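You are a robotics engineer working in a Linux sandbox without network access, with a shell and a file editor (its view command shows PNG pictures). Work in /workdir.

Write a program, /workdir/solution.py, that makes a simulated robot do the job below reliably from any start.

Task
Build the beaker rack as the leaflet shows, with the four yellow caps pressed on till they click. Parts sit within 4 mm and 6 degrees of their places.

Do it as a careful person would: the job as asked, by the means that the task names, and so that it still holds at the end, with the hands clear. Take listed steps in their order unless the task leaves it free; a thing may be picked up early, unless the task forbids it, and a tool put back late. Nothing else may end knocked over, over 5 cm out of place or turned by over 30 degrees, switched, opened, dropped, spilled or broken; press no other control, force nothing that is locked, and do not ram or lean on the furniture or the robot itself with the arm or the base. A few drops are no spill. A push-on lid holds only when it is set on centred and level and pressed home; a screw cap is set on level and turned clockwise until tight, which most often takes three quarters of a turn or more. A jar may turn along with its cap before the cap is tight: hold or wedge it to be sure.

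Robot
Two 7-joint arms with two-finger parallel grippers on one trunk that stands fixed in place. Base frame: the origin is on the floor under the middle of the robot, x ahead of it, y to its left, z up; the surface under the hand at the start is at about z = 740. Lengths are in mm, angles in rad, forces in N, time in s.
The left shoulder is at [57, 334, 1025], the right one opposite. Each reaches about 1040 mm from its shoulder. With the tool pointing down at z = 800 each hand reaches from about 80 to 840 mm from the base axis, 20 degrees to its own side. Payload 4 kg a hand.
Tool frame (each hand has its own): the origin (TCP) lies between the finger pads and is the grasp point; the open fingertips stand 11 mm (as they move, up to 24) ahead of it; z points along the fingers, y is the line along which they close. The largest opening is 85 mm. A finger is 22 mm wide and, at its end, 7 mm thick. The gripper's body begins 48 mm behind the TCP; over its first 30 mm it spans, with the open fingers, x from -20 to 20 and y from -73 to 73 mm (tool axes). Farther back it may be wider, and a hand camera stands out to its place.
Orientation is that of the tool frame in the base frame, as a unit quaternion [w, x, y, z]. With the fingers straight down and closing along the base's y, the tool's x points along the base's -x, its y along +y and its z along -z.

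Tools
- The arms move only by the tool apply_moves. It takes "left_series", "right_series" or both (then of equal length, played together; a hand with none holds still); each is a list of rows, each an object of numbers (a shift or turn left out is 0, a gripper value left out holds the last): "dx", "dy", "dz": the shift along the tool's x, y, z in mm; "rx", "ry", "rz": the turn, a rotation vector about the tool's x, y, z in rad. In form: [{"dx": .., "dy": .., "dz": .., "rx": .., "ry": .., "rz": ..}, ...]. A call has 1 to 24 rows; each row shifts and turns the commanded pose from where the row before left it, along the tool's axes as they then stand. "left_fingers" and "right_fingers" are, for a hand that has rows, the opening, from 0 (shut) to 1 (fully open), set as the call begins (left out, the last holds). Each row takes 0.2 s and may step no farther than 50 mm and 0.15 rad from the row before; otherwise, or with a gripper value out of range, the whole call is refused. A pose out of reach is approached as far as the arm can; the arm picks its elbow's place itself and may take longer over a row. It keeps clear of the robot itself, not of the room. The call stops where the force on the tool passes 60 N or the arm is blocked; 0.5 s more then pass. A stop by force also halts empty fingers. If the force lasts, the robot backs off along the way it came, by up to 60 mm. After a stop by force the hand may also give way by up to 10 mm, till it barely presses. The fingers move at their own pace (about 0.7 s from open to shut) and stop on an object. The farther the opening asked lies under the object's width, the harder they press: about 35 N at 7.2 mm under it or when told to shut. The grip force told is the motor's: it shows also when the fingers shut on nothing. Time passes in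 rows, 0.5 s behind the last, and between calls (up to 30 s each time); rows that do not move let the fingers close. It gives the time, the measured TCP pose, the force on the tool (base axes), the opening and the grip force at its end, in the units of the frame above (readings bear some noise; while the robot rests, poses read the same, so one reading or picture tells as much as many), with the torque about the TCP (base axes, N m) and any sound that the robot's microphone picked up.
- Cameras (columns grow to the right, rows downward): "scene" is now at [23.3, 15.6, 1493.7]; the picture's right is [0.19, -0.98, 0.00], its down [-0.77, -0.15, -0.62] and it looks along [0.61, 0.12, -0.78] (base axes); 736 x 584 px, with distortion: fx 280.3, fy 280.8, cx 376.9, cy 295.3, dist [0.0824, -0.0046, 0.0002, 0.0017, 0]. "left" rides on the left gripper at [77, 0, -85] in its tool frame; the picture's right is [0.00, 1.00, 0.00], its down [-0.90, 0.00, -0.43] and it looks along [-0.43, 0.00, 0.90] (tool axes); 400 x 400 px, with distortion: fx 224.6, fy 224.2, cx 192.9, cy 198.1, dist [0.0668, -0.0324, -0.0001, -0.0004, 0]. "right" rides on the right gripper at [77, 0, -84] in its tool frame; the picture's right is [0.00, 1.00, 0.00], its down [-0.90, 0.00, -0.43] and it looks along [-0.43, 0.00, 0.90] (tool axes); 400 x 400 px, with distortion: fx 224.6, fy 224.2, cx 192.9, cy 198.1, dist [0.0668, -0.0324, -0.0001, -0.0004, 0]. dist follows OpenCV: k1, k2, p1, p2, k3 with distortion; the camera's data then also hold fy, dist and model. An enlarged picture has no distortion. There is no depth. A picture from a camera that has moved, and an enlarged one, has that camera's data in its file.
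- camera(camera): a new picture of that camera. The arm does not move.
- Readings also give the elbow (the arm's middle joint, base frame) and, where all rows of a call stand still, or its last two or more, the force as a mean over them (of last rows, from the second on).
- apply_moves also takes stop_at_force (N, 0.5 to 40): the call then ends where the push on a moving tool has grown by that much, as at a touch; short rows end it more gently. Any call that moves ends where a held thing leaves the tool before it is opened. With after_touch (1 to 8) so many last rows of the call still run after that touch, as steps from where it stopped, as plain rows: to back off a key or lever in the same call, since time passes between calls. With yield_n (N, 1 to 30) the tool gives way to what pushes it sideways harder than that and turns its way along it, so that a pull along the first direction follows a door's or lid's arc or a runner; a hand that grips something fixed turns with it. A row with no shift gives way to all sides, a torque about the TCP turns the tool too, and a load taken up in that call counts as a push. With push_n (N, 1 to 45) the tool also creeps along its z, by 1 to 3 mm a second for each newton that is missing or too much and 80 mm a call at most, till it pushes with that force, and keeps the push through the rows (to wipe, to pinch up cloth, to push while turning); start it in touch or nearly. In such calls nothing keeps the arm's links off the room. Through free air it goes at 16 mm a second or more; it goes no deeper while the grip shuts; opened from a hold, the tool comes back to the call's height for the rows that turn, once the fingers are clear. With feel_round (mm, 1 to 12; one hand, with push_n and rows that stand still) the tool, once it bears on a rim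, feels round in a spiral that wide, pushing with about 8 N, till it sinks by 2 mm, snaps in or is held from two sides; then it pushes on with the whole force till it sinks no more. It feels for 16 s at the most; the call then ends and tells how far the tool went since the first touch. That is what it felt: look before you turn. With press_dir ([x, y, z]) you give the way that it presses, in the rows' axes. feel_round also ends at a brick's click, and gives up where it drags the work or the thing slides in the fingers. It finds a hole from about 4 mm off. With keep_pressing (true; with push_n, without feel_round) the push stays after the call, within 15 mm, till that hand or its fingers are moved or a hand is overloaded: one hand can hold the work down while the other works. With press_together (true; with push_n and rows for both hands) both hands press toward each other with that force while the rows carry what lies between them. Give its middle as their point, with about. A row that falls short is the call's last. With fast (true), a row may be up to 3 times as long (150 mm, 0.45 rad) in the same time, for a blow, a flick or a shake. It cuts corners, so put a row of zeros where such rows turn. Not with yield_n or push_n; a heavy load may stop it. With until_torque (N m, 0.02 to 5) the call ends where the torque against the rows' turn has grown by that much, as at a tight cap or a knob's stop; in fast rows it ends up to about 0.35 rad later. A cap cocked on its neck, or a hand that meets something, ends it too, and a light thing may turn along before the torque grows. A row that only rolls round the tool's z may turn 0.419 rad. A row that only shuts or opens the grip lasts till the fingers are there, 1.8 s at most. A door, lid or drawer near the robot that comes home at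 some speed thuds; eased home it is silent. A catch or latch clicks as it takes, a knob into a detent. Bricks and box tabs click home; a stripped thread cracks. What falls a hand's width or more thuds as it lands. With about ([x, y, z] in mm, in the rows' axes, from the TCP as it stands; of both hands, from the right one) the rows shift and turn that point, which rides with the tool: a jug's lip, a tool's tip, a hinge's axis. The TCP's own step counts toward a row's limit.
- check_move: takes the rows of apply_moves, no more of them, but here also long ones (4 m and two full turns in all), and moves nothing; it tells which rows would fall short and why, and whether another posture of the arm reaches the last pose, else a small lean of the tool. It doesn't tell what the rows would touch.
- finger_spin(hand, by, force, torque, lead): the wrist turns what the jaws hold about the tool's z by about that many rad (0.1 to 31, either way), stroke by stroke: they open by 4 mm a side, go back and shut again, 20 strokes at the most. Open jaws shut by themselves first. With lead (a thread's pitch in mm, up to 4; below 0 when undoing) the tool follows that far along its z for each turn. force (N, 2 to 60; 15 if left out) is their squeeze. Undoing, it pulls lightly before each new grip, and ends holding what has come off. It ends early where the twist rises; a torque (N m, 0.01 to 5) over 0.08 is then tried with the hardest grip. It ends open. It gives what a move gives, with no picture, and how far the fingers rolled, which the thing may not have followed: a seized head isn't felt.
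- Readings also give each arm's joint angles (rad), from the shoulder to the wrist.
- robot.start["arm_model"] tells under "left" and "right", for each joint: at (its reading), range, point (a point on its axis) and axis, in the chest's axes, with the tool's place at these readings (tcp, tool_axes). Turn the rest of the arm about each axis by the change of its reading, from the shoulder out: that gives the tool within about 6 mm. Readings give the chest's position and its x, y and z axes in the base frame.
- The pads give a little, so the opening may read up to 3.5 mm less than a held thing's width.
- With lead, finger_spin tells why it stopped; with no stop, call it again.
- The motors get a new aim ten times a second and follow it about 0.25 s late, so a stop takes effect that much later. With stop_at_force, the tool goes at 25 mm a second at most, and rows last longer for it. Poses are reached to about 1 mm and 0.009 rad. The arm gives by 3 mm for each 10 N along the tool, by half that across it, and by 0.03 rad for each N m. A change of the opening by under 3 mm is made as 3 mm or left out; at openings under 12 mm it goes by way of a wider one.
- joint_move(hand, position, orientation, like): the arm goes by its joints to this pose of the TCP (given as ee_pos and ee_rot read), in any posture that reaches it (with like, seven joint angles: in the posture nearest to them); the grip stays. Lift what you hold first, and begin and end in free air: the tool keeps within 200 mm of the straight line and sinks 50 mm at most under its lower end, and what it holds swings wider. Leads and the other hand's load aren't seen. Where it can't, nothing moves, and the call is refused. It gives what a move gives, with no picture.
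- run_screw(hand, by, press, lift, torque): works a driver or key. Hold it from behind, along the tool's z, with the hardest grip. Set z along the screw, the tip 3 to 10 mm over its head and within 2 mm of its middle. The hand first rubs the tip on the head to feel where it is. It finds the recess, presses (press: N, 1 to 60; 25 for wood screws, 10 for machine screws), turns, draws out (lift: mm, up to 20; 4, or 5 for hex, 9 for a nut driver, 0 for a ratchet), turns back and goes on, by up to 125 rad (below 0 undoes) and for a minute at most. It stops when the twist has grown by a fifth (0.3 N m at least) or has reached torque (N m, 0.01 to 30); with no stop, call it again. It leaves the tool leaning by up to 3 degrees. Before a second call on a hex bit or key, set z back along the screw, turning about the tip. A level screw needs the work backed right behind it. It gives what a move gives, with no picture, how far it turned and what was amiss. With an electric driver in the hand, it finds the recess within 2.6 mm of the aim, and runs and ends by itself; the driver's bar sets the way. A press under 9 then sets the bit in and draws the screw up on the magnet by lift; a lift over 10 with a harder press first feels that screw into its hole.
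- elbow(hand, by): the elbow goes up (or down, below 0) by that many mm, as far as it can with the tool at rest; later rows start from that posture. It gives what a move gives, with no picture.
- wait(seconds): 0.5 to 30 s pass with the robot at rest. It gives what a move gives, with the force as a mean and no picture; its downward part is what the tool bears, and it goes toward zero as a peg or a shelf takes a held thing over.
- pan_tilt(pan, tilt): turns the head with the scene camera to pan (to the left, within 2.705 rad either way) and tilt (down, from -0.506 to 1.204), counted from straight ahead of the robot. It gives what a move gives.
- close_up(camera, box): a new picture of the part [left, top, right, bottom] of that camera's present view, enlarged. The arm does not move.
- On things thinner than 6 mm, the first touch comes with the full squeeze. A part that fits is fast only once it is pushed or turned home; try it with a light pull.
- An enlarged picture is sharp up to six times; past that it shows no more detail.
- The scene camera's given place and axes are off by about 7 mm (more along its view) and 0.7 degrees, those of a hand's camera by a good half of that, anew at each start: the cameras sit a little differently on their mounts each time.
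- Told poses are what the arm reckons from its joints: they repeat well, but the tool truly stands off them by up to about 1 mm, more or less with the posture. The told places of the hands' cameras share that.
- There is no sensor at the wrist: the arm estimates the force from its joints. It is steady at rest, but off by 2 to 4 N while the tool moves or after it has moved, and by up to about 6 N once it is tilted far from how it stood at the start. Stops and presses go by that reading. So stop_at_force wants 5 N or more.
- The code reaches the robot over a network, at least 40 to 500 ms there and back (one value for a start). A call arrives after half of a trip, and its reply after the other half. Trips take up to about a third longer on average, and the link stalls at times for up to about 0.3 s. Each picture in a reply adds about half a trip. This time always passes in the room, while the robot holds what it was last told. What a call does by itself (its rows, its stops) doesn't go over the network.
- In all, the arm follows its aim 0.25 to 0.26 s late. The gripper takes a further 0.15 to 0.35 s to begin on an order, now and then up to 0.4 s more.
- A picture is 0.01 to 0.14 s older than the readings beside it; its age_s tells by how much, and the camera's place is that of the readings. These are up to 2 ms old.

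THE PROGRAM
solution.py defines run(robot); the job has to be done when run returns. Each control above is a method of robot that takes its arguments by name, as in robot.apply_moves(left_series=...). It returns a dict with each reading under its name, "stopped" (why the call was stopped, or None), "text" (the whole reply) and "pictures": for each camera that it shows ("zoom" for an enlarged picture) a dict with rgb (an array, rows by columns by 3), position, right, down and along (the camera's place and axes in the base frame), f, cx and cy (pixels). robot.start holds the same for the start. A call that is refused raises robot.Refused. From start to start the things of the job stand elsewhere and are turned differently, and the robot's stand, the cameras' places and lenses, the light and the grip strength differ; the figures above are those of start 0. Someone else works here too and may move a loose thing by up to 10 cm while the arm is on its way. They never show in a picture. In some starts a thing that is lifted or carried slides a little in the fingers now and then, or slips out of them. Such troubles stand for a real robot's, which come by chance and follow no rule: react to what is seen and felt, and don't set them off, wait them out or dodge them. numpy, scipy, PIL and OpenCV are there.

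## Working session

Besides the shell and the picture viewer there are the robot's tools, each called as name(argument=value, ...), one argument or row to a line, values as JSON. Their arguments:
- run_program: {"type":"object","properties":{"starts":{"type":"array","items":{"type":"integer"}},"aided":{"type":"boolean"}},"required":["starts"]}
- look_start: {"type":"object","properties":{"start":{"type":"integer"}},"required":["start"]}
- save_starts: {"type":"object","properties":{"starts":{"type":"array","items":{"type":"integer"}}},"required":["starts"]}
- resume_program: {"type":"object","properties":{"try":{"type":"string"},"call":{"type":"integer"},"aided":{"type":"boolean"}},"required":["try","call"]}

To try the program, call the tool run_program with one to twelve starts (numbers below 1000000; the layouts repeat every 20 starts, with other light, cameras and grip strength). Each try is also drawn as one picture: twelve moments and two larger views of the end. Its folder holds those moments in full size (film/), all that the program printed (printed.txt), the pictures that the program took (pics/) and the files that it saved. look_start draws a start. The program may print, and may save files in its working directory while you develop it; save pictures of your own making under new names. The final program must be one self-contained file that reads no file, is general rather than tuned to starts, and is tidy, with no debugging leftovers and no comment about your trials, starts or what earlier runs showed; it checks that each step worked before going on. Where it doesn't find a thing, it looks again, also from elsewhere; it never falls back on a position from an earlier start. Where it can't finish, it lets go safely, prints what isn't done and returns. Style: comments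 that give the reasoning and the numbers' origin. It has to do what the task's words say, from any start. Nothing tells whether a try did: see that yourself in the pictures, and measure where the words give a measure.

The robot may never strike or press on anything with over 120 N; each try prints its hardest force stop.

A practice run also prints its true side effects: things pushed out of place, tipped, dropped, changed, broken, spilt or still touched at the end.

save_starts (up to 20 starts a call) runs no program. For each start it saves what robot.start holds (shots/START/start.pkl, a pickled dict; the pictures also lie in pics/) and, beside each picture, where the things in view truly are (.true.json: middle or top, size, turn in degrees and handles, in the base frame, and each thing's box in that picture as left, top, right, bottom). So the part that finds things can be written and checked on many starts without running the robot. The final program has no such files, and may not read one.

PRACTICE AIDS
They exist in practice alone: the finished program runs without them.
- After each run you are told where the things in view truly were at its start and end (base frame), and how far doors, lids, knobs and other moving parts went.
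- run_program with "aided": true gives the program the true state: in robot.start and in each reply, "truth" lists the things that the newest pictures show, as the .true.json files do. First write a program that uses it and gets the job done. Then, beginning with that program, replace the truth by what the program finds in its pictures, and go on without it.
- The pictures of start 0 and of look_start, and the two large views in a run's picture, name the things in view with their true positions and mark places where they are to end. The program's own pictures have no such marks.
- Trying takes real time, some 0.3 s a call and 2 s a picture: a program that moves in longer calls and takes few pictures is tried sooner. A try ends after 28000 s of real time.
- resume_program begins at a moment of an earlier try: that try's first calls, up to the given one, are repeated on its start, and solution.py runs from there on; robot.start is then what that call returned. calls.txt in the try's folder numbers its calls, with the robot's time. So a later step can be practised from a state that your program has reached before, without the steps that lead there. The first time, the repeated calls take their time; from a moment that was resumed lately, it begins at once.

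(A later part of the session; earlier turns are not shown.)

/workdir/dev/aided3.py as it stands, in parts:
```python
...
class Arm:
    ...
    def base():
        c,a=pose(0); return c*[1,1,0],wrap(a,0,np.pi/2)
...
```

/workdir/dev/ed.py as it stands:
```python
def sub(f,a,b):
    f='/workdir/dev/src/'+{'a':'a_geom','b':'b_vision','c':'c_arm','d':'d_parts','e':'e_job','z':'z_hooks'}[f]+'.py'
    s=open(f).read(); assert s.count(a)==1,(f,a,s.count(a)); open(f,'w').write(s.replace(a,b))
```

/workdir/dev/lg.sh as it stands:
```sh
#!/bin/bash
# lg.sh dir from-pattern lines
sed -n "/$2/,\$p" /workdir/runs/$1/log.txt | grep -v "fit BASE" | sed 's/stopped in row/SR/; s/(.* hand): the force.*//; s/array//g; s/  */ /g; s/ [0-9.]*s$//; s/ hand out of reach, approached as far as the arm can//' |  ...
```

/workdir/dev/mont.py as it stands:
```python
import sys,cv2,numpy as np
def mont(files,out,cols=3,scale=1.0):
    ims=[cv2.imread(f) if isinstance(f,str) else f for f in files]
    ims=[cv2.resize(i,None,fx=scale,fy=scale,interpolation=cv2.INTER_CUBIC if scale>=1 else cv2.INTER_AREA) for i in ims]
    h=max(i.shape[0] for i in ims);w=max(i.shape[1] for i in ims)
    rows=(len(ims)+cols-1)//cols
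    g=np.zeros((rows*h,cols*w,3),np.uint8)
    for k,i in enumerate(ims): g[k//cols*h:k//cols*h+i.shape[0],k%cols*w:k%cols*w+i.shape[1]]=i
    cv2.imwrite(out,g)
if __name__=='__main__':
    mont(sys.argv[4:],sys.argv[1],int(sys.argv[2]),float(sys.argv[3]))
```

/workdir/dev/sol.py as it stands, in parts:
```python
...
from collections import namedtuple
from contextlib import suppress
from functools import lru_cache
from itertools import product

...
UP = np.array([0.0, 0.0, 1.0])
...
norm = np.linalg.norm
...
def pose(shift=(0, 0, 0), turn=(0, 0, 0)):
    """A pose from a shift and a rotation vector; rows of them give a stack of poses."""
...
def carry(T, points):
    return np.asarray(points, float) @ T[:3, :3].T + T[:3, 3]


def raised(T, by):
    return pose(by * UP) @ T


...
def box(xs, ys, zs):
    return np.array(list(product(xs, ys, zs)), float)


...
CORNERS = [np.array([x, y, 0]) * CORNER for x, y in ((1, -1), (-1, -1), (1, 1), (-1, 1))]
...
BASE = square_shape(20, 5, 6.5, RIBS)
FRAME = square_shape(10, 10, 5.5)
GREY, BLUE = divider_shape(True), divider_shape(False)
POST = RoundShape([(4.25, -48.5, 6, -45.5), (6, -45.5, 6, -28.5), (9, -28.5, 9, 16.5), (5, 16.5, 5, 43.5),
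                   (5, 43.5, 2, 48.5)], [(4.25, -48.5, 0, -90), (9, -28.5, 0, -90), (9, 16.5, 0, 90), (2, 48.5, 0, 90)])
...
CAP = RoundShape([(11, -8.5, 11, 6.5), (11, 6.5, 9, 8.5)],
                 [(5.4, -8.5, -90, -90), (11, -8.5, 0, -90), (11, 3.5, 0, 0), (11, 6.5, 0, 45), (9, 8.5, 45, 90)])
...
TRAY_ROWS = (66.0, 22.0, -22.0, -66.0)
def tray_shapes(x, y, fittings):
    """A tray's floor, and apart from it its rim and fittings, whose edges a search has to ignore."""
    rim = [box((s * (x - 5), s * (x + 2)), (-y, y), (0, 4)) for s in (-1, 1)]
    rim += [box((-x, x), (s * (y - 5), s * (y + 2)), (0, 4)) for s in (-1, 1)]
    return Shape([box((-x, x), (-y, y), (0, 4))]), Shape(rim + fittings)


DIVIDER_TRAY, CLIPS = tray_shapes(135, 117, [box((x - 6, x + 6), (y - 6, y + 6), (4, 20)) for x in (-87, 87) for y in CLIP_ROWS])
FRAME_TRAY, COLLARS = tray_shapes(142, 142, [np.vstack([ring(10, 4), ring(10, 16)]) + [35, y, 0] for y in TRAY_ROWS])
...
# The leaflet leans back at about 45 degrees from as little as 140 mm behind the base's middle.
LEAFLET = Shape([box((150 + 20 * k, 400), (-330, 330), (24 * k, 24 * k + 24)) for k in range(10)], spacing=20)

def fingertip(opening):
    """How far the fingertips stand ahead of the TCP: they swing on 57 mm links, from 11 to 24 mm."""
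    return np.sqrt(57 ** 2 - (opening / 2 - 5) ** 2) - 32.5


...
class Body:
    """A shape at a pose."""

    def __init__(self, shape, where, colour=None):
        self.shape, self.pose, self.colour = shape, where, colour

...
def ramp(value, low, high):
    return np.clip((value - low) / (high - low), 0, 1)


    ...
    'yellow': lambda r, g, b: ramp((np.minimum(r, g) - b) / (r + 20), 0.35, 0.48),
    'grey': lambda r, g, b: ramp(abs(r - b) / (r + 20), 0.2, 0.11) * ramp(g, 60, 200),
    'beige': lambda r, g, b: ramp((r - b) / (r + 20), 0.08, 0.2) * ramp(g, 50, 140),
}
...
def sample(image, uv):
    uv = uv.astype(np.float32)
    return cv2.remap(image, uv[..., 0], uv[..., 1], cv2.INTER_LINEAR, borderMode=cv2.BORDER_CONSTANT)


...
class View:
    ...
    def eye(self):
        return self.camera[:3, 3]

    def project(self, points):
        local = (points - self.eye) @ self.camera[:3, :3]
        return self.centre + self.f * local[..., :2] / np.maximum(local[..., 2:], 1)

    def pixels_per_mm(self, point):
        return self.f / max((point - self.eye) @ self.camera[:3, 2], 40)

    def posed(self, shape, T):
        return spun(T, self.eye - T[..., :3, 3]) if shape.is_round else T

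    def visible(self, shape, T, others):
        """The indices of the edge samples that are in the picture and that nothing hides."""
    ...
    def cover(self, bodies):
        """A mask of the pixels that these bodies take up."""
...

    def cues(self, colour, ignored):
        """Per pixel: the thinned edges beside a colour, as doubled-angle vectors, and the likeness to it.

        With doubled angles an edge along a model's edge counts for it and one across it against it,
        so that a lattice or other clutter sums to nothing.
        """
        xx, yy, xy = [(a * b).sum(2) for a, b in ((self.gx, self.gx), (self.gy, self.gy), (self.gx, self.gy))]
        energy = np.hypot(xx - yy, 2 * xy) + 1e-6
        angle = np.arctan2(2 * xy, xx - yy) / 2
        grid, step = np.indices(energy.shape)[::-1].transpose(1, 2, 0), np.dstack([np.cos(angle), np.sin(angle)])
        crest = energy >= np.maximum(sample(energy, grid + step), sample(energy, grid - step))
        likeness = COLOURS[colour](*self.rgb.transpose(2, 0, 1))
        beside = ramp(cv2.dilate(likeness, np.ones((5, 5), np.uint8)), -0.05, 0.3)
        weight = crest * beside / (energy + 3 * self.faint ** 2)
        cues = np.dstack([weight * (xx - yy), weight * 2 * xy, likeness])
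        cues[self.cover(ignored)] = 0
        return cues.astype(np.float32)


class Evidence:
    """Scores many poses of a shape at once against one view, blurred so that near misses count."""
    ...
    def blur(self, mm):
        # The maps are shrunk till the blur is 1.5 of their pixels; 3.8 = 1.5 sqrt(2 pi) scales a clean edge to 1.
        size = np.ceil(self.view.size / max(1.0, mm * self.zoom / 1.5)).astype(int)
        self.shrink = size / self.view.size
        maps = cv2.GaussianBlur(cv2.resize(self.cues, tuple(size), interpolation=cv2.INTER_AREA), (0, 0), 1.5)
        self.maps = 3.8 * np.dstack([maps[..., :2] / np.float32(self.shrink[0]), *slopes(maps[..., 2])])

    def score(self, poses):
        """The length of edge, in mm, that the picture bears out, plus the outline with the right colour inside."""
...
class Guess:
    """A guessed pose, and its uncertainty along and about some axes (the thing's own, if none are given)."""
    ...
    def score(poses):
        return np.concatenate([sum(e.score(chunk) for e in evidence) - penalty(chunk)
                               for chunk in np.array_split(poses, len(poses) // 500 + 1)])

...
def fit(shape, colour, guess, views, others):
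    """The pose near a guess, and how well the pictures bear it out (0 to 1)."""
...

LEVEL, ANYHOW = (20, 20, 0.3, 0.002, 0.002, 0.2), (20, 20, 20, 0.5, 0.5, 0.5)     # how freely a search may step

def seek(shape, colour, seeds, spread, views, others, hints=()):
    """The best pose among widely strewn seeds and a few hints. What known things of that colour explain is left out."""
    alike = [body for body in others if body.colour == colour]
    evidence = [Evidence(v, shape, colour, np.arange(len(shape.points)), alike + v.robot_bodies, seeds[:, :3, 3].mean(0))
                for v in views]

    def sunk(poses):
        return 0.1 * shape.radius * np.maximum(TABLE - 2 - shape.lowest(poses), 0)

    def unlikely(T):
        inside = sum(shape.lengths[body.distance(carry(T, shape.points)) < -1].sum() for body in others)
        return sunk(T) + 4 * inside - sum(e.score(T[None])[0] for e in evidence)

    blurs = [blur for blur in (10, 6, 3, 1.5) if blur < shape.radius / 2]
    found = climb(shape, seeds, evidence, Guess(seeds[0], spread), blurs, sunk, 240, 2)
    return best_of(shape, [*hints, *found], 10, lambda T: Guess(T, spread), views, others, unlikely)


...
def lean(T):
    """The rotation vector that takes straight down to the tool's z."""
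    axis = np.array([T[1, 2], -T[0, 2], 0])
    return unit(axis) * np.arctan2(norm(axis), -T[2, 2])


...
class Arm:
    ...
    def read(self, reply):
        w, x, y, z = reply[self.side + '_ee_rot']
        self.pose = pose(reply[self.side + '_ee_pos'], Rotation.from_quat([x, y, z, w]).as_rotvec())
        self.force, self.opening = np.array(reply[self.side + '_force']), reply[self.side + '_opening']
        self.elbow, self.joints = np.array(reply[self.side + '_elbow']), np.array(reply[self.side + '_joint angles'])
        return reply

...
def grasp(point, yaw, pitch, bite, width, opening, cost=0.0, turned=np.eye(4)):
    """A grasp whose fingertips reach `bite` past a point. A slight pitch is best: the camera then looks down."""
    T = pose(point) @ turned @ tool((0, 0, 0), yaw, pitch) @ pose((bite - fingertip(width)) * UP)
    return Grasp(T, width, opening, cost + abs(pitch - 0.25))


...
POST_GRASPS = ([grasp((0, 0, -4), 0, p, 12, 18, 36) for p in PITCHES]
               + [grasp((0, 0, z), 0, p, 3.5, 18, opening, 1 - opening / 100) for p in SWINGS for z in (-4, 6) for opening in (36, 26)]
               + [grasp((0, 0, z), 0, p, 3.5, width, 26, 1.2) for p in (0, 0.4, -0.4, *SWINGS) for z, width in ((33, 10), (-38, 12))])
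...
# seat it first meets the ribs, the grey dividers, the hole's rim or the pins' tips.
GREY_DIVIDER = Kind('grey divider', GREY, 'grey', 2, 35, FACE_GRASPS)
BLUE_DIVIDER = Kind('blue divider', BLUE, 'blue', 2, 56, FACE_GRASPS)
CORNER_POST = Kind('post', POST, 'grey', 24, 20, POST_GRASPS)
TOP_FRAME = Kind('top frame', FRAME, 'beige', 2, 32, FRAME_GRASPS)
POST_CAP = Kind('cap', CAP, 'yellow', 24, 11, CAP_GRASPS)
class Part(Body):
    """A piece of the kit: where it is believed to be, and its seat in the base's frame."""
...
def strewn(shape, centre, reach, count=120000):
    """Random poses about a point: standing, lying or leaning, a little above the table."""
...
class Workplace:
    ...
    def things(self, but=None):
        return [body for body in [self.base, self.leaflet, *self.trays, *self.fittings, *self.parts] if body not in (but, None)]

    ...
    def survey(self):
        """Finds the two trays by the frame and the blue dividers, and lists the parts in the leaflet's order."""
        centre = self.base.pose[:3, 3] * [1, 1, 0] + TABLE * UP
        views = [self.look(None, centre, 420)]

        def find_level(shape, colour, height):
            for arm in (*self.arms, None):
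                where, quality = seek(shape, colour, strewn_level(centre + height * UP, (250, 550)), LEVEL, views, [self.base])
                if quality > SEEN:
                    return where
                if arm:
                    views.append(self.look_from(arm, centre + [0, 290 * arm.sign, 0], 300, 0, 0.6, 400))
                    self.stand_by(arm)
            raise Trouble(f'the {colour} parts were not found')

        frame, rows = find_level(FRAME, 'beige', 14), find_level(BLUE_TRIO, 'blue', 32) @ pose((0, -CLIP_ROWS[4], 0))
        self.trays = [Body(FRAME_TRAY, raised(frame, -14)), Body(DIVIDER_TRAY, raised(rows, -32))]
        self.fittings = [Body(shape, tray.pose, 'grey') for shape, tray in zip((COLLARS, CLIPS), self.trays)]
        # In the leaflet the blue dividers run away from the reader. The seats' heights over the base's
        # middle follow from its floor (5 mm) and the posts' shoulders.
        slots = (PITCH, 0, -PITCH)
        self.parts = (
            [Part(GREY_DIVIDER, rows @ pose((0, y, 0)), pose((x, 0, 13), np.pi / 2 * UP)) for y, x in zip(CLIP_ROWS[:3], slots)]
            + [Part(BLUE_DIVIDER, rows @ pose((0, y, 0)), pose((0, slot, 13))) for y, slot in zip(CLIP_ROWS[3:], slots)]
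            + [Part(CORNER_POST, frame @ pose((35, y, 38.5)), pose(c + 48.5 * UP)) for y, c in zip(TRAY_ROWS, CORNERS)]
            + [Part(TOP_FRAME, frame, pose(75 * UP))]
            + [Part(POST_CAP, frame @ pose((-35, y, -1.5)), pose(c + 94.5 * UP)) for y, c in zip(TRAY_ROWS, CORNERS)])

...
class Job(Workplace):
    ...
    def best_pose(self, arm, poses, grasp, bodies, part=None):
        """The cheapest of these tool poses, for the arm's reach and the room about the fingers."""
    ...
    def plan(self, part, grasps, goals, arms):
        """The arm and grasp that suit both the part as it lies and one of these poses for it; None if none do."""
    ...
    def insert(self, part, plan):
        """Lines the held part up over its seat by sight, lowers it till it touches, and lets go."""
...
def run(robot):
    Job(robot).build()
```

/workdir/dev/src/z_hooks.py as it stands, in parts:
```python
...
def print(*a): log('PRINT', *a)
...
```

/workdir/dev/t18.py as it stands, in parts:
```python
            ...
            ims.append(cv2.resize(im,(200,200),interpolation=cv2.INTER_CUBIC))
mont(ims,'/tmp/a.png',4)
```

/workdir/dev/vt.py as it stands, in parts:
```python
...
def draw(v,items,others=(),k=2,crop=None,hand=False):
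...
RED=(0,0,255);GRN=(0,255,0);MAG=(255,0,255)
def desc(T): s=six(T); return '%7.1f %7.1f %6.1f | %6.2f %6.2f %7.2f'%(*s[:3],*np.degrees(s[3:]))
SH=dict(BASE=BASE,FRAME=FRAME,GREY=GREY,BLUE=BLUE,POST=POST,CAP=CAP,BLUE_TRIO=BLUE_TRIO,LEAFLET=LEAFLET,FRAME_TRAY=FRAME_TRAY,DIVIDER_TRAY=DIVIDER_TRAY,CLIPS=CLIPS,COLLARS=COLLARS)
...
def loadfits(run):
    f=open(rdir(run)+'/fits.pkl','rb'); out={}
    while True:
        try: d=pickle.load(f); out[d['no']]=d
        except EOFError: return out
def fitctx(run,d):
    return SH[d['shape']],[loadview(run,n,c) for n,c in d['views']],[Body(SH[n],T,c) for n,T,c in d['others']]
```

```bash
cd /workdir/dev; cat > fm.py <<'E'
"""fm.py run fitno... : last 4-view fits drawn (one or two views each)"""
from vt import *
ims=[]
for spec in sys.argv[2:]:
    run,k,*w=spec.split(':'); d=loadfits(run)[int(k)]; sh,vs,ot=fitctx(run,d)
    for i in (w[0] if w else '1'):
        im=draw(vs[int(i)],[(sh,d['res'][0],RED)],ot,k=1); h=int(sys.argv[1]); im=cv2.resize(im,(h*im.shape[1]//im.shape[0],h),interpolation=cv2.INTER_AREA)
        cv2.putText(im,'%s#%s q%.2f'%(run[-2:],k,d['res'][1]),(2,12),0,0.45,(0,255,255),1); ims.append(im)
rows=[];r=[]
for im in ims:
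    if sum(x.shape[1] for x in r)+im.shape[1]>1300: rows.append(r); r=[]
    r.append(im)
rows.append(r); W=max(sum(x.shape[1] for x in r) for r in rows)
cv2.imwrite('/tmp/a.png',np.vstack([np.pad(np.hstack(r),((0,0),(0,W-sum(x.shape[1] for x in r)),(0,0))) for r in rows]))
E
for s in 22 31; do grep -B2 "FOUND" ../runs/021_start$s/log.txt | grep POST | awk '{print $3,$(NF-17),$(NF-16)}' | head -0;  grep -E "seek POST \[[0-9]+, [0-9]+, [0-9]+, [0-9]+\]" ../runs/021_start$s/log.txt | sed 's/  */ /g' | cut -d' ' -f4,12-15 | tr '\n' ';' ; echo; done
```

```text
#95 0.38 743.0 -65.8 750.4;#101 0.29 769.3 -109.6 797.9;#108 0.33 774.1 -110.2 811.9;#115 0.31 776.6 -109.6 802.7;#123 0.63 562.9 139.9 780.6;#129 0.60 563.2 139.9 780.7;#135 0.64 562.8 139.8 781.0;#141 0.66 562.9 140.0 780.7;#159 0.46 514.8 191.7 747.7;#165 0.44 514.9 192.0 748.1;seek 514.9 192.0 747.8 |;seek 514.8 192.1 748.1 |;
#100 0.49 596.3 197.3 753.8;#107 0.56 583.2 199.2 753.6;#146 0.38 756.5 123.3 749.6;#152 0.40 756.1 57.4 750.0;#158 0.40 756.3 57.6 749.5;#164 0.40 755.8 57.0 749.9;#171 0.45 499.5 20.3 749.0;#178 0.45 499.6 20.2 748.9;#184 0.43 499.3 20.3 748.7;seek 499.5 20.4 748.9 |;
```

```bash
cd /workdir/dev; python fm.py 250 021_start21:97:13 021_start21:140:1 021_start22:95:13 021_start22:123:13 021_start22:159:13 021_start31:152:13 021_start31:171:13
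```

```text
(no output)
```

View /tmp/a.png

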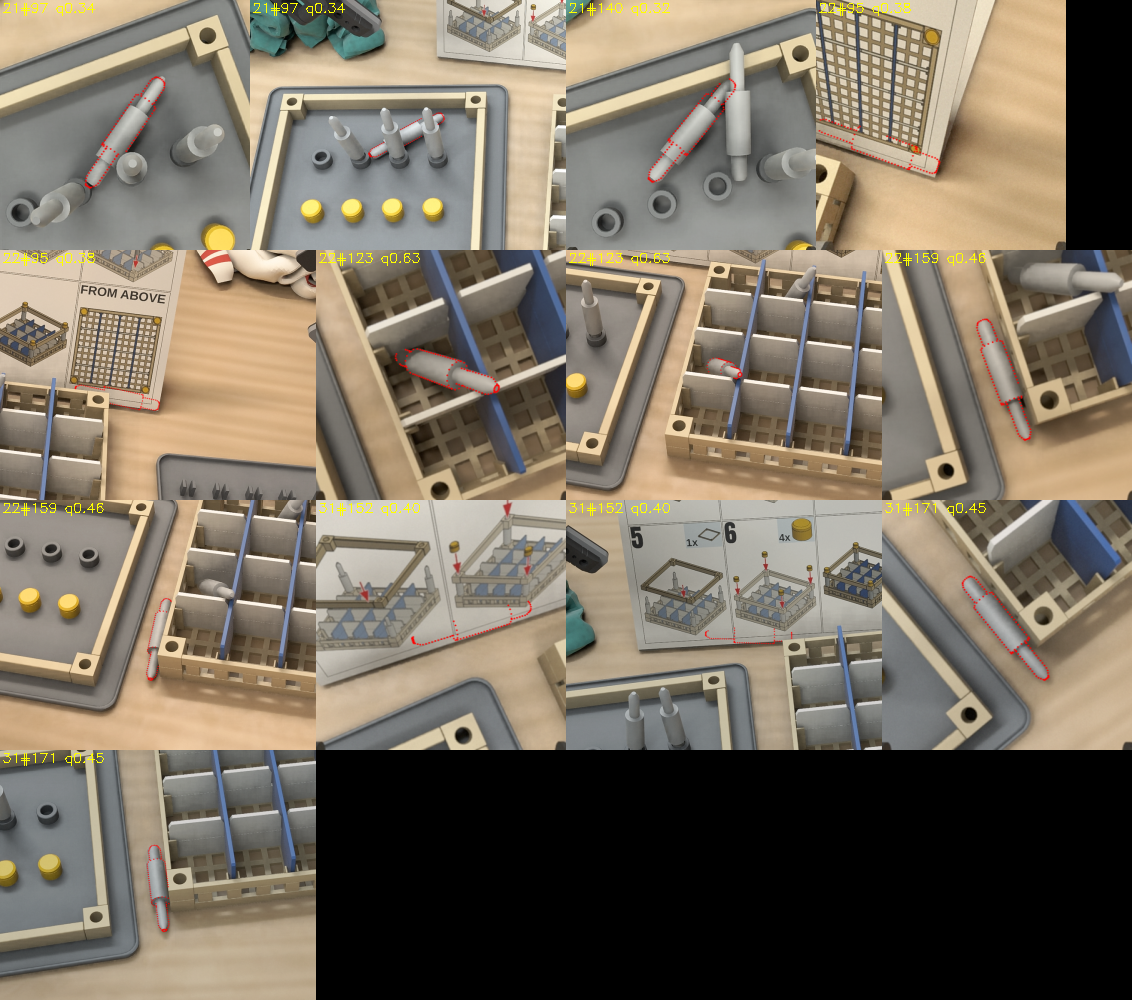

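```bash
cd /workdir/dev; ./lg.sh 021_start31 "FOUND 596.3" 30 140 | grep -v "^ *#.*fit POST \[[0-9]*, [0-9]*, [0-9]*, " | head -9; grep -B8 "FOUND 757.8" ../runs/021_start31/log.txt | cut -c14-110; python fm.py 330 021_start22:92:012 021_start31:143:012
```

```text
393 FOUND 596.3 197.2 753.6 | 27.2 -89.8 -48.3 ERR [ 0.3 -1.8 0.6] yaw -0.0 tilt 90.1/90
395 PLAN ('2.85', 'right', (10, 26), 'pick', ([549.7, 208.3, 768.4]), 'yaw 165', ([ 70., -14., -70.]), 'place yaw 16', ([ 68., 19., -71.]))
395 TAKE post 6 call 158
409 #103 fit POST [162] q 0.56 596.0 200.6 753.6 | 27.5 -89.7 -48.0 ERR [0. 1.6 0.6] yaw -0.0 tilt 90.1/90
412 call 164 right [549.8, 211.9, 769.0] F [-0.2, -3.1, 4.4] 26.0 
418 INSERT post 6 call 166
421 call 167 right [549.6, 209.9, 877.0] F [0.0, -1.8, 1.6] 0.0 SR 4 (right hand): the held thing left the tool; the commanded pose 
421 PRINT post: it has slipped out
421 CLEAR_HANDS None None call 167
CLEAR_HANDS None None call 235
FIND post 8 call 240
 #143 seek POST [243, 245, 247] q 0.24 752.0 125.1 758.7 | -8.9 -146.2 -104.1 ERR [150.   -7.9 -3
 #144 fit POST [243, 245, 247] q 0.37 752.0 123.4 753.6 | 5.1 137.3 113.2 ERR [150.   -9.6 -38.4]
 #145 fit POST [243, 245, 247] q 0.41 756.1 136.3 752.0 | -2.6 -109.1 133.9 ERR [154.1   3.3 -40.
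 #146 seek POST [249, 251, 253, 255] q 0.38 756.5 123.3 749.6 | -23.9 -121.0 -109.4 ERR [154.5  -
 #147 fit POST [249, 251, 253, 255] q 0.41 757.8 121.8 747.7 | -22.8 -122.1 -109.6 ERR [155.8 -11
 #148 fit POST [249, 251, 253, 255] q 0.40 756.6 120.9 750.4 | 20.2 -112.3 121.2 ERR [154.6 -12.1
FOUND 757.8 121.8 747.7 | -22.8 -122.1 -109.6 ERR [155.8 -11.2 -44.3] yaw -0.0 tilt 96.2/0
```

View /tmp/a.png

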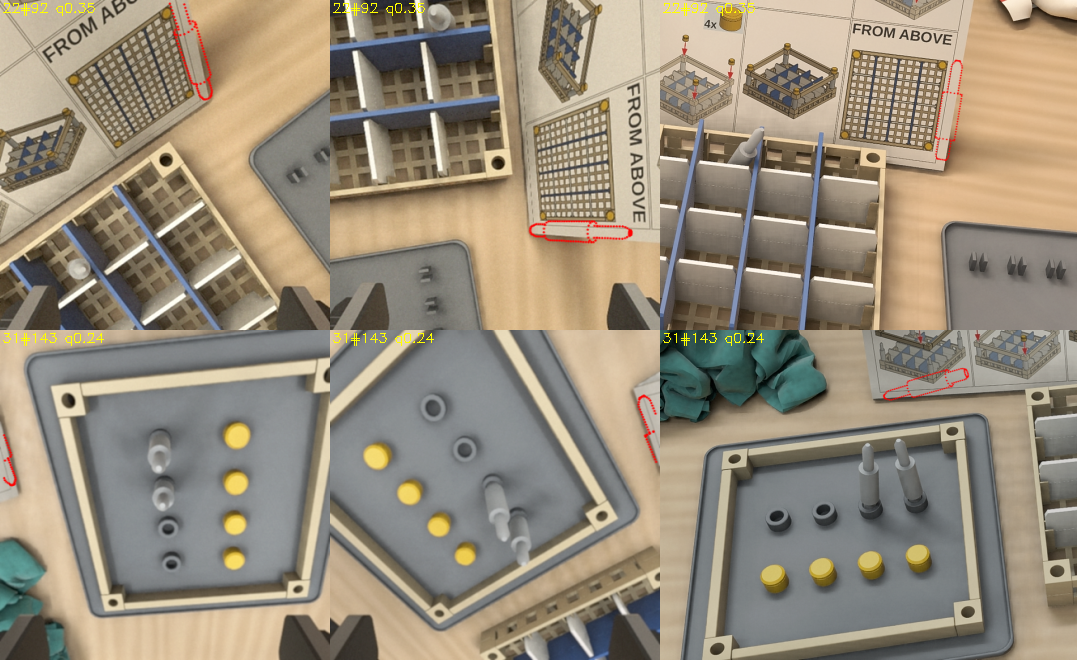

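```bash
cd /workdir/dev; cp -r src /tmp/src_020; cat > /tmp/e1.py <<'E'
import sys; sys.path.insert(0,'/workdir/dev')
from ed import sub
sub('b','''    def cues(self, colour, ignored):
''','''    def without(self, bodies):
        """A copy of the view from which the edges of these bodies, and all that the leaflet shows, are wiped."""
        mask = self.cover([body for body in bodies if body.shape is LEAFLET]).astype(np.uint8)
        for body in bodies:
            shape, T = body.shape, self.posed(body.shape, body.pose)
            index = self.visible(shape, T, [])
            half = shape.tangents[index] * shape.lengths[index, None] / 2
            ends = [self.project(carry(T, shape.points[index] + side * half)) for side in (-1, 1)]
            width = int(2 + 1.5 * self.pixels_per_mm(T[:3, 3]))
            cv2.polylines(mask, list(np.stack(ends, axis=1).round().astype(np.int32)), False, 1, width)
        wiped = copy(self)
        wiped.gx, wiped.gy = (np.where(mask[..., None], 0, slope) for slope in (self.gx, self.gy))
        return wiped

    def cues(self, colour, ignored):
''')
sub('b',"""        cues = np.dstack([weight * (xx - yy), weight * 2 * xy, likeness])
        cues[self.cover(ignored)] = 0
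        return cues.astype(np.float32)
""","""        return np.dstack([weight * (xx - yy), weight * 2 * xy, likeness * ~self.cover(ignored)]).astype(np.float32)
""")
sub('b',"""    alike = [body for body in others if body.colour == colour]
""","""    views = [view.without(others) for view in views]
    alike = [body for body in others if body.colour == colour or body.shape is LEAFLET]
""")
sub('a',"from contextlib import suppress\n","from contextlib import suppress\nfrom copy import copy\n")
sub('a',"box((150 + 20 * k, 400)","box((140 + 20 * k, 400)")
E
python /tmp/e1.py; cat > t22.py <<'E'
"""t22.py SHAPE nviews runs... : replay seeks"""
from vt import *
import sol
TN=dict(POST='corner post',CAP='post cap',GREY='lower divider',BLUE='upper divider',FRAME='top frame')
def one(run,k,d):
    sh,vs,ot=fitctx(run,d); t=time.time()
    seeds=strewn(sh,d['args'][1],2*d['args'][2]); base=[b for b in ot if b.shape is BASE][0]
    T,q0=seek(sh,d['args'][0],seeds,ANYHOW,vs,ot,d['args'][4][:2])
    W=[v.without(ot) for v in vs] if WIPE else vs
    r=[fit(sh,d['args'][0],Guess(T@f,np.r_[2,2,4,2/sh.levers]),W,ot) for f in (np.eye(4),sh.flip)]
    T,q=max(r,key=lambda o:o[1])
    c=min((x for x in d['truth'] if x['name']==TN[d['shape']]),key=lambda x:norm(T[:3,3]-x['centre']))
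    e=norm(T[:3,3]-c['centre'])
    return '%d:%.2f/%.2f/%.2f e%.0f t%d/%d%s'%(k,q0,q,min(x[1] for x in r),e,np.degrees(np.arccos(np.clip(T[2,2],-1,1))),c['tilt'],' BAD' if e>4 else '')
WIPE=1
for run in sys.argv[3:]:
    seen=[]; out=[]
    for k,d in loadfits(run).items():
        if d['kind']=='seek' and d['shape'] in sys.argv[1] and len(d['views'])==int(sys.argv[2]) and len(d['args'])>4 and d['where']=='search':
            key=np.r_[d['args'][1],d['args'][2]]
            if any(norm(key-s)<6 for s in seen): continue
            seen.append(key); out.append(one(run,k,d))
    print(run,' | '.join(out),flush=True)
E
timeout 570 python t22.py POST 3 021_start21 021_start22 021_start31
```

```text
021_start21 92:0.57/0.58/0.37 e1 t87/90 | 98:0.57/0.57/0.44 e1 t89/90 | 117:0.49/0.49/0.32 e2 t54/54 | 135:0.47/0.47/0.32 e1 t89/90 | 141:0.49/0.52/0.36 e1 t89/90 | 160:0.43/0.43/0.35 e1 t57/58
021_start22 92:0.15/0.19/0.18 e215 t88/21 BAD | 98:0.48/0.47/0.44 e166 t83/21 BAD | 105:0.17/0.19/0.19 e215 t82/21 BAD | 120:0.39/0.41/0.29 e1 t46/47 | 126:0.47/0.47/0.40 e0 t47/47 | 156:0.49/0.49/0.39 e2 t90/90 | 162:0.50/0.52/0.42 e2 t90/90
021_start31 97:0.57/0.57/0.33 e2 t90/90 | 104:0.54/0.54/0.35 e2 t90/90 | 143:0.23/0.24/0.23 e82 t93/0 BAD | 149:0.18/0.21/0.20 e88 t84/0 BAD | 155:0.22/0.16/0.01 e92 t89/0 BAD | 168:0.38/0.38/0.32 e1 t89/90 | 175:0.39/0.37/0.36 e1 t88/90
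```

```bash
cd /workdir/dev; cat > t23.py <<'E'
from vt import *
ims=[]
for run,k,c in (('021_start31',143,(592,177,792.5)),('021_start22',92,(671,79,792)),('021_start22',98,(671,79,792))):
    d=loadfits(run)[k]; sh,vs,ot=fitctx(run,d); W=[v.without(ot) for v in vs]
    T,q=fit(POST,'grey',Guess(pose(c),(2,2,2,.25,.25,.01)),W,ot); print(desc(T),q)
    seeds=strewn(sh,d['args'][1],2*d['args'][2]); F,qf=seek(sh,'grey',seeds,ANYHOW,vs,ot); print('  found',desc(F),qf)
    alike=[b for b in ot if b.colour=='grey' or b.shape is LEAFLET]
    ev=[Evidence(v,sh,'grey',np.arange(len(sh.points)),alike+v.robot_bodies,seeds[:,:3,3].mean(0)) for v in W]
    for b in (10,6,3,1.5):
        for e in ev: e.blur(b)
        s=np.concatenate([sum(e.score(ch) for e in ev) for ch in np.array_split(seeds[:20000],40)])
        print('  ',b,[e.score(np.array([T,F])).round().tolist() for e in ev],np.percentile(s,[99,99.9,100]).round())
    if k!=98:
      for v,e in zip(vs,ev):
        m=np.dstack([e.cues[...,2]*0.5,np.hypot(e.cues[...,0],e.cues[...,1]),np.hypot(e.cues[...,0],e.cues[...,1])]); v.raw=(255*np.clip(m[...,::-1],0,1)).astype(np.uint8)
        im=draw(v,[(POST,F,RED)],ot,k=1); ims.append(cv2.resize(im,(400,360),interpolation=cv2.INTER_AREA))
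cv2.imwrite('/tmp/a.png',np.vstack([np.hstack(ims[:3]),np.hstack(ims[3:])]))
E
python t23.py
```

```text
  600.1   168.3  793.3 |  10.22   0.74   -0.01 0.5494262872005098
  found   632.8    68.1  754.6 |  69.87  60.47   84.09 0.22579964244001074
   10 [[-20.0, 169.0], [35.0, 99.0], [71.0, 140.0]] [259. 358. 414.]
   6 [[7.0, 180.0], [66.0, 54.0], [62.0, 177.0]] [152. 273. 368.]
   3 [[44.0, 124.0], [106.0, 36.0], [83.0, 158.0]] [ 63. 141. 275.]
   1.5 [[46.0, 72.0], [110.0, 29.0], [88.0, 101.0]] [  9.  56. 169.]
  672.0    78.9  792.8 |  18.59  -5.08    0.06 0.3364357125962859
  found   615.3  -126.6  753.4 |  57.98 -76.75  -58.36 0.13658340811861394
   10 [[34.0, 100.0], [37.0, 113.0], [10.0, 87.0]] [142. 230. 337.]
   6 [[92.0, 98.0], [64.0, 101.0], [25.0, 84.0]] [ 78. 144. 304.]
   3 [[129.0, 89.0], [83.0, 93.0], [31.0, 63.0]] [ 16.  56. 235.]
   1.5 [[101.0, 54.0], [70.0, 54.0], [27.0, 37.0]] [-20.  10. 111.]
  671.2    79.5  792.2 |  21.20  -1.88    0.00 0.35620617532278837
  found   617.4  -124.6  760.2 |  55.48 102.81   39.53 0.16985464218208393
   10 [[10.0, 112.0], [43.0, 110.0], [8.0, 63.0]] [176. 273. 326.]
   6 [[20.0, 102.0], [53.0, 97.0], [22.0, 62.0]] [105. 200. 289.]
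   3 [[22.0, 99.0], [52.0, 87.0], [31.0, 43.0]] [ 32.  97. 158.]
   1.5 [[14.0, 62.0], [37.0, 47.0], [29.0, 21.0]] [ -8.  45. 154.]
```

View /tmp/a.png

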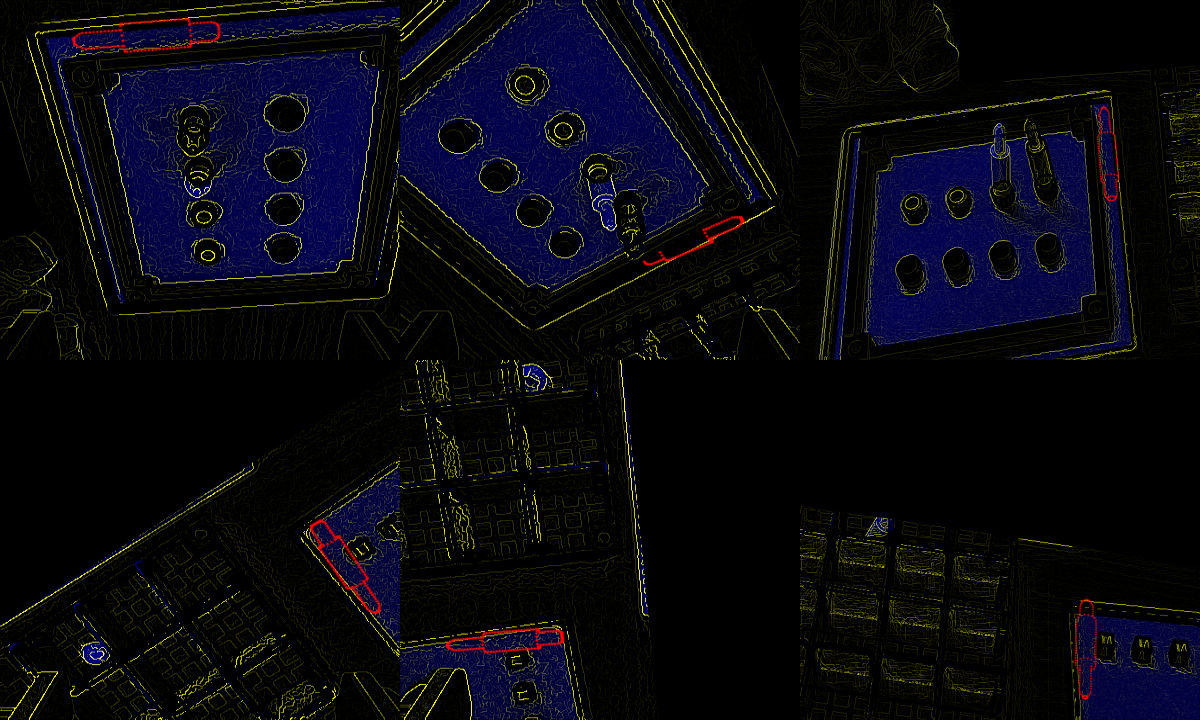

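```bash
cd /workdir/dev; cat > t24.py <<'E'
from vt import *
for run in sorted(glob.glob('/workdir/runs/020_*'))+sorted(glob.glob('/workdir/runs/017_start[359]')):
    F=loadfits(run); out=[]
    for name in ('POST','GREY'):
        d=[d for d in F.values() if d['shape']==name and len(d['views'])==1][0]
        sh,vs,ot=fitctx(run,d); v=vs[0]; T=d['res'][0]
        m=cv2.erode(v.cover([Body(sh,T)]).astype(np.uint8),np.ones((9,9),np.uint8))>0
        tr=cv2.erode((v.cover([b for b in ot if b.shape in(FRAME_TRAY,DIVIDER_TRAY)])&~v.cover([b for b in ot if b.shape not in(FRAME_TRAY,DIVIDER_TRAY)]+v.robot_bodies+[Body(sh,T)])).astype(np.uint8),np.ones((15,15),np.uint8))>0
        out.append('%s %s tray %s'%(name,np.percentile(v.rgb[m][:,1],[10,50,90]).astype(int),np.percentile(v.rgb[tr][:,1],[50,95]).astype(int)))
    d=[d for d in F.values() if d['shape']=='FRAME' and d['kind']=='seek'][0]; sh,vs,ot=fitctx(run,d); v=vs[0]; T=d['res'][0]
    g=sample(v.rgb,v.project(carry(T,box(np.arange(-100,-60,3),np.arange(-80,80,3),(-10,))))[None])[0][:,1]
    p=sample(v.rgb,v.project(carry(T,box((35,),TRAY_ROWS,np.arange(15,50,3))))[None])[0][:,1]
    print(run[14:],*out,'scene tray',int(np.median(g)),'post',int(np.median(p)))
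E
python t24.py
```

```text
020_start20 POST [102 137 164] tray [108 117] GREY [161 208 229] tray [58 98] scene tray 123 post 89
020_start21 POST [106 136 155] tray [112 134] GREY [142 204 209] tray [58 97] scene tray 125 post 109
020_start22 POST [100 129 145] tray [ 93 102] GREY [146 210 229] tray [ 74 102] scene tray 114 post 85
020_start24 POST [100 135 153] tray [101 108] GREY [165 222 224] tray [ 60 107] scene tray 129 post 87
020_start26 POST [ 94 132 152] tray [105 116] GREY [170 234 262] tray [ 82 113] scene tray 121 post 89
020_start27 POST [ 96 126 139] tray [90 96] GREY [160 230 243] tray [ 56 105] scene tray 123 post 88
020_start28 POST [ 93 129 150] tray [102 111] GREY [155 234 249] tray [ 67 107] scene tray 115 post 89
020_start30 POST [103 145 169] tray [118 130] GREY [150 210 223] tray [61 99] scene tray 127 post 94
020_start31 POST [ 72 133 146] tray [ 97 113] GREY [162 212 222] tray [ 71 108] scene tray 116 post 90
020_start33 POST [103 143 157] tray [102 110] GREY [177 226 241] tray [ 58 105] scene tray 127 post 86
017_start3 POST [ 89 123 139] tray [ 95 103] GREY [167 225 246] tray [ 61 108] scene tray 119 post 86
017_start5 POST [ 83 138 151] tray [ 98 109] GREY [178 239 257] tray [ 64 109] scene tray 124 post 89
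017_start9 POST [113 148 161] tray [114 123] GREY [173 248 267] tray [ 72 119] scene tray 126 post 95
```

```bash
cd /workdir/dev; cat > /tmp/e1.py <<'E'
import sys; sys.path.insert(0,'/workdir/dev')
from ed import sub
sub('b',"""    'grey': lambda r, g, b: ramp(abs(r - b) / (r + 20), 0.2, 0.11) * ramp(g, 60, 200),
""","""    'pale grey': lambda r, g, b: ramp(abs(r - b) / (r + 20), 0.2, 0.11) * ramp(g, 60, 200),
    'grey': lambda r, g, b: ramp(abs(r - b) / (r + 20), 0.2, 0.11) * ramp(g, 40, 150),
""")
sub('b','''the edges of these bodies, and all that the leaflet shows, are wiped."""
        mask = self.cover([body for body in bodies if body.shape is LEAFLET]).astype(np.uint8)
''','''the edges of these bodies are wiped; of rough models, all that they cover."""
        mask = self.cover([body for body in bodies if body.shape in (LEAFLET, CLIPS, COLLARS)]).astype(np.uint8)
''')
sub('b',"""    alike = [body for body in others if body.colour == colour or body.shape is LEAFLET]
""","""    alike = [body for body in others if body.shape is LEAFLET or colour in body.colour]     # pale grey is grey, too
""")
sub('b',"if blur < shape.radius / 2]","if blur < BLURK * shape.levers.min()]")
sub('b',"LEVEL, ANYHOW =","BLURK = 0.7\nLEVEL, ANYHOW =")
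sub('a',"where, colour=None)","where, colour='')")
sub('a',"rim = [box((s * (x - 5), s * (x + 2)), (-y, y), (0, 4)) for s in (-1, 1)]","rim = [box((s * (x - 6), s * (x + 6)), (-y, y), (0, 4)) for s in (-1, 1)]")
sub('a',"rim += [box((-x, x), (s * (y - 5), s * (y + 2)), (0, 4)) for s in (-1, 1)]","rim += [box((-x, x), (s * (y - 6), s * (y + 6)), (0, 4)) for s in (-1, 1)]")
sub('d',"GREY, 'grey', 2","GREY, 'pale grey', 2")
sub('e',"Body(FRAME_TRAY, raised(frame, -14)), Body(DIVIDER_TRAY, raised(rows, -32))]","Body(FRAME_TRAY, raised(frame, -14), 'grey'), Body(DIVIDER_TRAY, raised(rows, -32), 'grey')]")
s=open('vt.py').read()
s=s.replace("[Body(SH[n],T,c) for n,T,c in d['others']]","[Body(SH[n],T,'pale grey' if n=='GREY' else 'grey' if 'TRAY' in n else c or '') for n,T,c in d['others']]")
open('vt.py','w').write(s)
s=open('t22.py').read()
s=s.replace("sh,vs,ot=fitctx(run,d); t=","sh,vs,ot=fitctx(run,d); d['args']=('pale grey' if sh is GREY else d['args'][0],*d['args'][1:]); t=").replace("WIPE=1","WIPE=1\nimport os; sol.BLURK=float(os.environ.get('BK',0.7))")
open('t22.py','w').write(s)
E
python /tmp/e1.py; (BK=0.7 timeout 570 python t22.py POST 3 021_start21 021_start22 021_start31 > /tmp/o1 &  BK=1 timeout 570 python t22.py POST 3 021_start21 021_start22 021_start31 > /tmp/o2; wait); cat /tmp/o1 /tmp/o2
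```

```text
021_start21 92:0.56/0.56/0.41 e1 t87/90 | 98:0.56/0.56/0.44 e1 t89/90 | 117:0.49/0.49/0.32 e2 t54/54 | 135:0.47/0.47/0.33 e1 t89/90 | 141:0.48/0.52/0.36 e1 t89/90 | 160:0.38/0.39/0.28 e2 t57/58
021_start22 92:0.36/0.44/0.39 e1 t21/21 | 98:0.48/0.47/0.43 e166 t83/21 BAD | 105:0.00/0.00/0.00 e44 t0/0 BAD | 120:0.40/0.41/0.29 e1 t46/47 | 126:0.47/0.47/0.42 e0 t47/47 | 156:0.49/0.49/0.40 e2 t90/90 | 162:0.52/0.52/0.42 e2 t90/90
021_start31 97:0.55/0.55/0.33 e2 t90/90 | 104:0.53/0.53/0.34 e2 t90/90 | 143:0.47/0.47/0.30 e2 t10/11 | 149:0.17/0.20/0.16 e78 t97/11 BAD | 155:0.05/0.56/0.15 e2 t10/11 | 168:0.38/0.38/0.33 e1 t89/90 | 175:0.37/0.37/0.37 e1 t88/90
021_start21 92:0.57/0.57/0.41 e1 t87/90 | 98:0.57/0.56/0.44 e1 t89/90 | 117:0.49/0.49/0.37 e2 t54/54 | 135:0.47/0.47/0.33 e1 t89/90 | 141:0.51/0.52/0.36 e1 t90/90 | 160:0.40/0.39/0.26 e1 t58/58
021_start22 92:0.43/0.44/0.38 e1 t21/21 | 98:0.47/0.47/0.44 e166 t83/21 BAD | 105:0.53/0.53/0.50 e168 t89/21 BAD | 120:0.41/0.41/0.29 e1 t46/47 | 126:0.47/0.47/0.42 e0 t47/47 | 156:0.48/0.49/0.40 e2 t90/90 | 162:0.52/0.52/0.42 e2 t90/90
021_start31 97:0.55/0.55/0.33 e2 t90/90 | 104:0.54/0.53/0.35 e2 t90/90 | 143:0.24/0.24/0.21 e152 t72/11 BAD | 149:0.07/0.45/0.24 e3 t10/11 | 155:0.05/0.56/0.15 e2 t10/11 | 168:0.38/0.37/0.33 e1 t89/90 | 175:0.40/0.38/0.37 e4 t85/90 BAD
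```

```bash
cd /workdir/dev; cat > t23.py <<'E'
from vt import *
run,k='021_start22',98
d=loadfits(run)[k]; sh,vs,ot=fitctx(run,d)
F,q=seek(sh,'grey',strewn(sh,d['args'][1],2*d['args'][2]),ANYHOW,vs,ot); print(desc(F),q)
cv2.imwrite('/tmp/a.png',np.hstack([cv2.resize(draw(v,[(POST,F,RED)],ot,k=1),(330,300),interpolation=cv2.INTER_AREA) for v in vs]))
E
python t23.py
```

```text
  740.1   -66.3  752.5 |  -6.02 -116.11 -130.90 0.466861221579187
```

View /tmp/a.png

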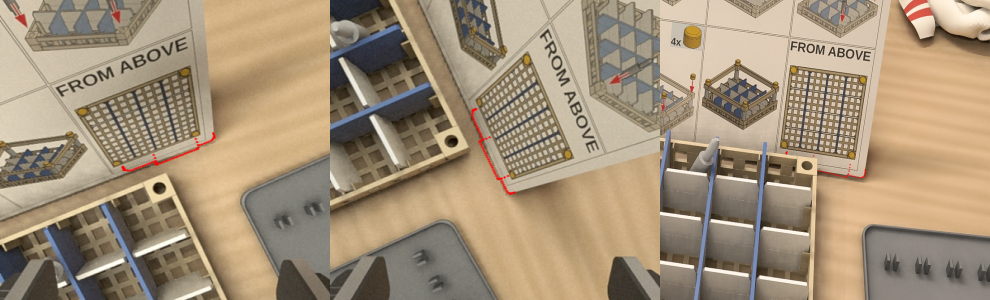

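```bash
cd /workdir/dev; python - <<'E'
from ed import sub
sub('a',"box((140 + 20 * k, 400)","box((132 + 20 * k, 400)")
sub('a',"as little as 140 mm","as little as 135 mm")
sub('b',"BLURK * shape","0.7 * shape"); sub('b',"BLURK = 0.7\n","")
E
cat > pl.py <<'E'
"""offline planning harness"""
from vt import *
KINDS=dict(POST=CORNER_POST,CAP=POST_CAP,GREY=GREY_DIVIDER,BLUE=BLUE_DIVIDER,FRAME=TOP_FRAME)
class R: start=pickle.load(open('/workdir/shots/0/start.pkl','rb')); Refused=Exception
SEATS=dict(POST=[pose(c+48.5*UP) for c in CORNERS],CAP=[pose(c+94.5*UP) for c in CORNERS],GREY=[pose((x,0,13),np.pi/2*UP) for x in (57,0,-57)],BLUE=[pose((0,y,13)) for y in (57,0,-57)],FRAME=[pose(75*UP)])
def setup(d,T=None,drop=()):
    j=Job(R); j.parts=[]
    for n,P,c in d['others']:
        b=Body(SH[n],P,c or '')
        if n=='BASE': j.base=b
        elif n=='LEAFLET': j.leaflet=b
        elif 'TRAY' in n: j.trays.append(b)
        elif n in('CLIPS','COLLARS'): j.fittings.append(b)
        else: j.parts.append(Part(KINDS[n],P,np.eye(4)))
    n=d['shape']; taken=[p.pose[:3,3] for p in j.parts if p.shape is SH[n]]
    seat=[s for s in SEATS[n] if all(norm((j.base.pose@s)[:3,3]-t)>8 for t in taken)][0]
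    p=Part(KINDS[n],d['res'][0] if T is None else T,seat); j.parts.append(p)
    p.on_tray=j.trays[0].pose@pose((35 if n=='POST' else -35,66,52.5 if n=='POST' else 12.5)) if n in 'POST CAP' else j.trays[1].pose@pose((0,0,32))
    return j,p
def cases(shape,*runs):
    for run in runs:
        F=loadfits(run); seen=[]
        for k,d in F.items():
            if d['kind']=='seek' and d['shape'] in shape and len(d['views'])==4:
                d=max(F[k+1],F[k+2],key=lambda x:x['res'][1]); T=d['res'][0]
                if min(norm(T[:3,3]-x['centre']) for x in d['truth'])<4 and all(norm(T[:3,3]-s)>5 for s in seen):
                    seen.append(T[:3,3]); yield run,k,d
def say(j,pl): return pl and '%.1f %s w%d o%d z%.0f tilt %.0f/%.0f'%(pl.cost,pl.arm.side[0],pl.grasp.width,pl.grasp.opening,carry(pl.grasp.pose,fingertip(pl.grasp.width)*UP)[2],np.degrees(norm(lean(pl.pick))),np.degrees(norm(lean(pl.place))))
E
cat > t25.py <<'E'
from pl import *
rich=[grasp((0,0,z),0,p,b,w,w+o,0) for p in np.radians([0,25,-25,45,-45,60,-60,90,-90,120,-120,135,-135]) for z,w,b in ((-20,18,3.5),(-6,18,3.5),(8,18,3.5),(26,10,4),(38,10,4),(-39,12,4)) for o in (6,)]
for run,k,d in cases('POST','021_start21','021_start22','021_start31'):
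    j,p=setup(d); t=time.time(); a=j.plan(p,POST_GRASPS,[j.seat(p)],j.arms); t1=time.time(); b=j.plan(p,rich,[j.seat(p)],j.arms); t2=time.time()
    ok=[]
    for g in rich:
        c=min(j.best_pose(arm,p.pose@p.symmetries@g.pose,g,j.things(but=p),p)[0] for arm in j.arms)
        if c<5: ok.append('%.0f@%.0f'%(carry(g.pose,(fingertip(g.width)-4)*UP)[2],np.degrees(np.arccos(-g.pose[2,2]))))
    print(run[-2:],k,'tilt %.0f'%np.degrees(np.arccos(p.pose[2,2])),say(j,a),'%.0fs |'%(t1-t),say(j,b),'%.0fs'%(t2-t1),sorted(set(ok))[:9],flush=True)
E
timeout 570 python t25.py
```

```text
21 95 tilt 89 None 3s | 4.1 r w10 o16 z24 tilt 31/60 4s ['26@60', '38@90', '8@90']
21 120 tilt 54 1.7 l w10 o26 z30 tilt 49/23 3s | 0.2 l w10 o16 z34 tilt 49/25 2s ['38@0', '38@25', '38@45', '38@60', '38@90']
21 138 tilt 90 None 3s | None 4s []
21 163 tilt 58 1.4 l w18 o36 z-6 tilt 14/45 4s | 0.3 l w10 o16 z34 tilt 34/25 1s ['-20@45', '-20@60', '-20@90', '-6@120', '-6@45', '-6@60', '-6@90', '38@120', '38@25']
22 123 tilt 48 None 11s | 0.8 l w10 o16 z35 tilt 3/45 9s ['-6@60', '38@45']
22 159 tilt 90 None 6s | None 6s []
31 100 tilt 90 2.8 r w10 o26 z31 tilt 45/45 3s | 1.4 l w10 o16 z23 tilt 45/45 2s ['26@45', '26@60', '38@45', '38@60', '38@90']
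31 107 tilt 90 2.2 l w18 o36 z4 tilt 46/45 1s | 1.2 l w18 o24 z6 tilt 46/45 2s ['26@45', '26@60', '8@45', '8@60']
31 171 tilt 91 2.2 l w10 o26 z31 tilt 46/45 3s | 2.2 l w10 o16 z36 tilt 31/60 7s ['38@60', '38@90']
```

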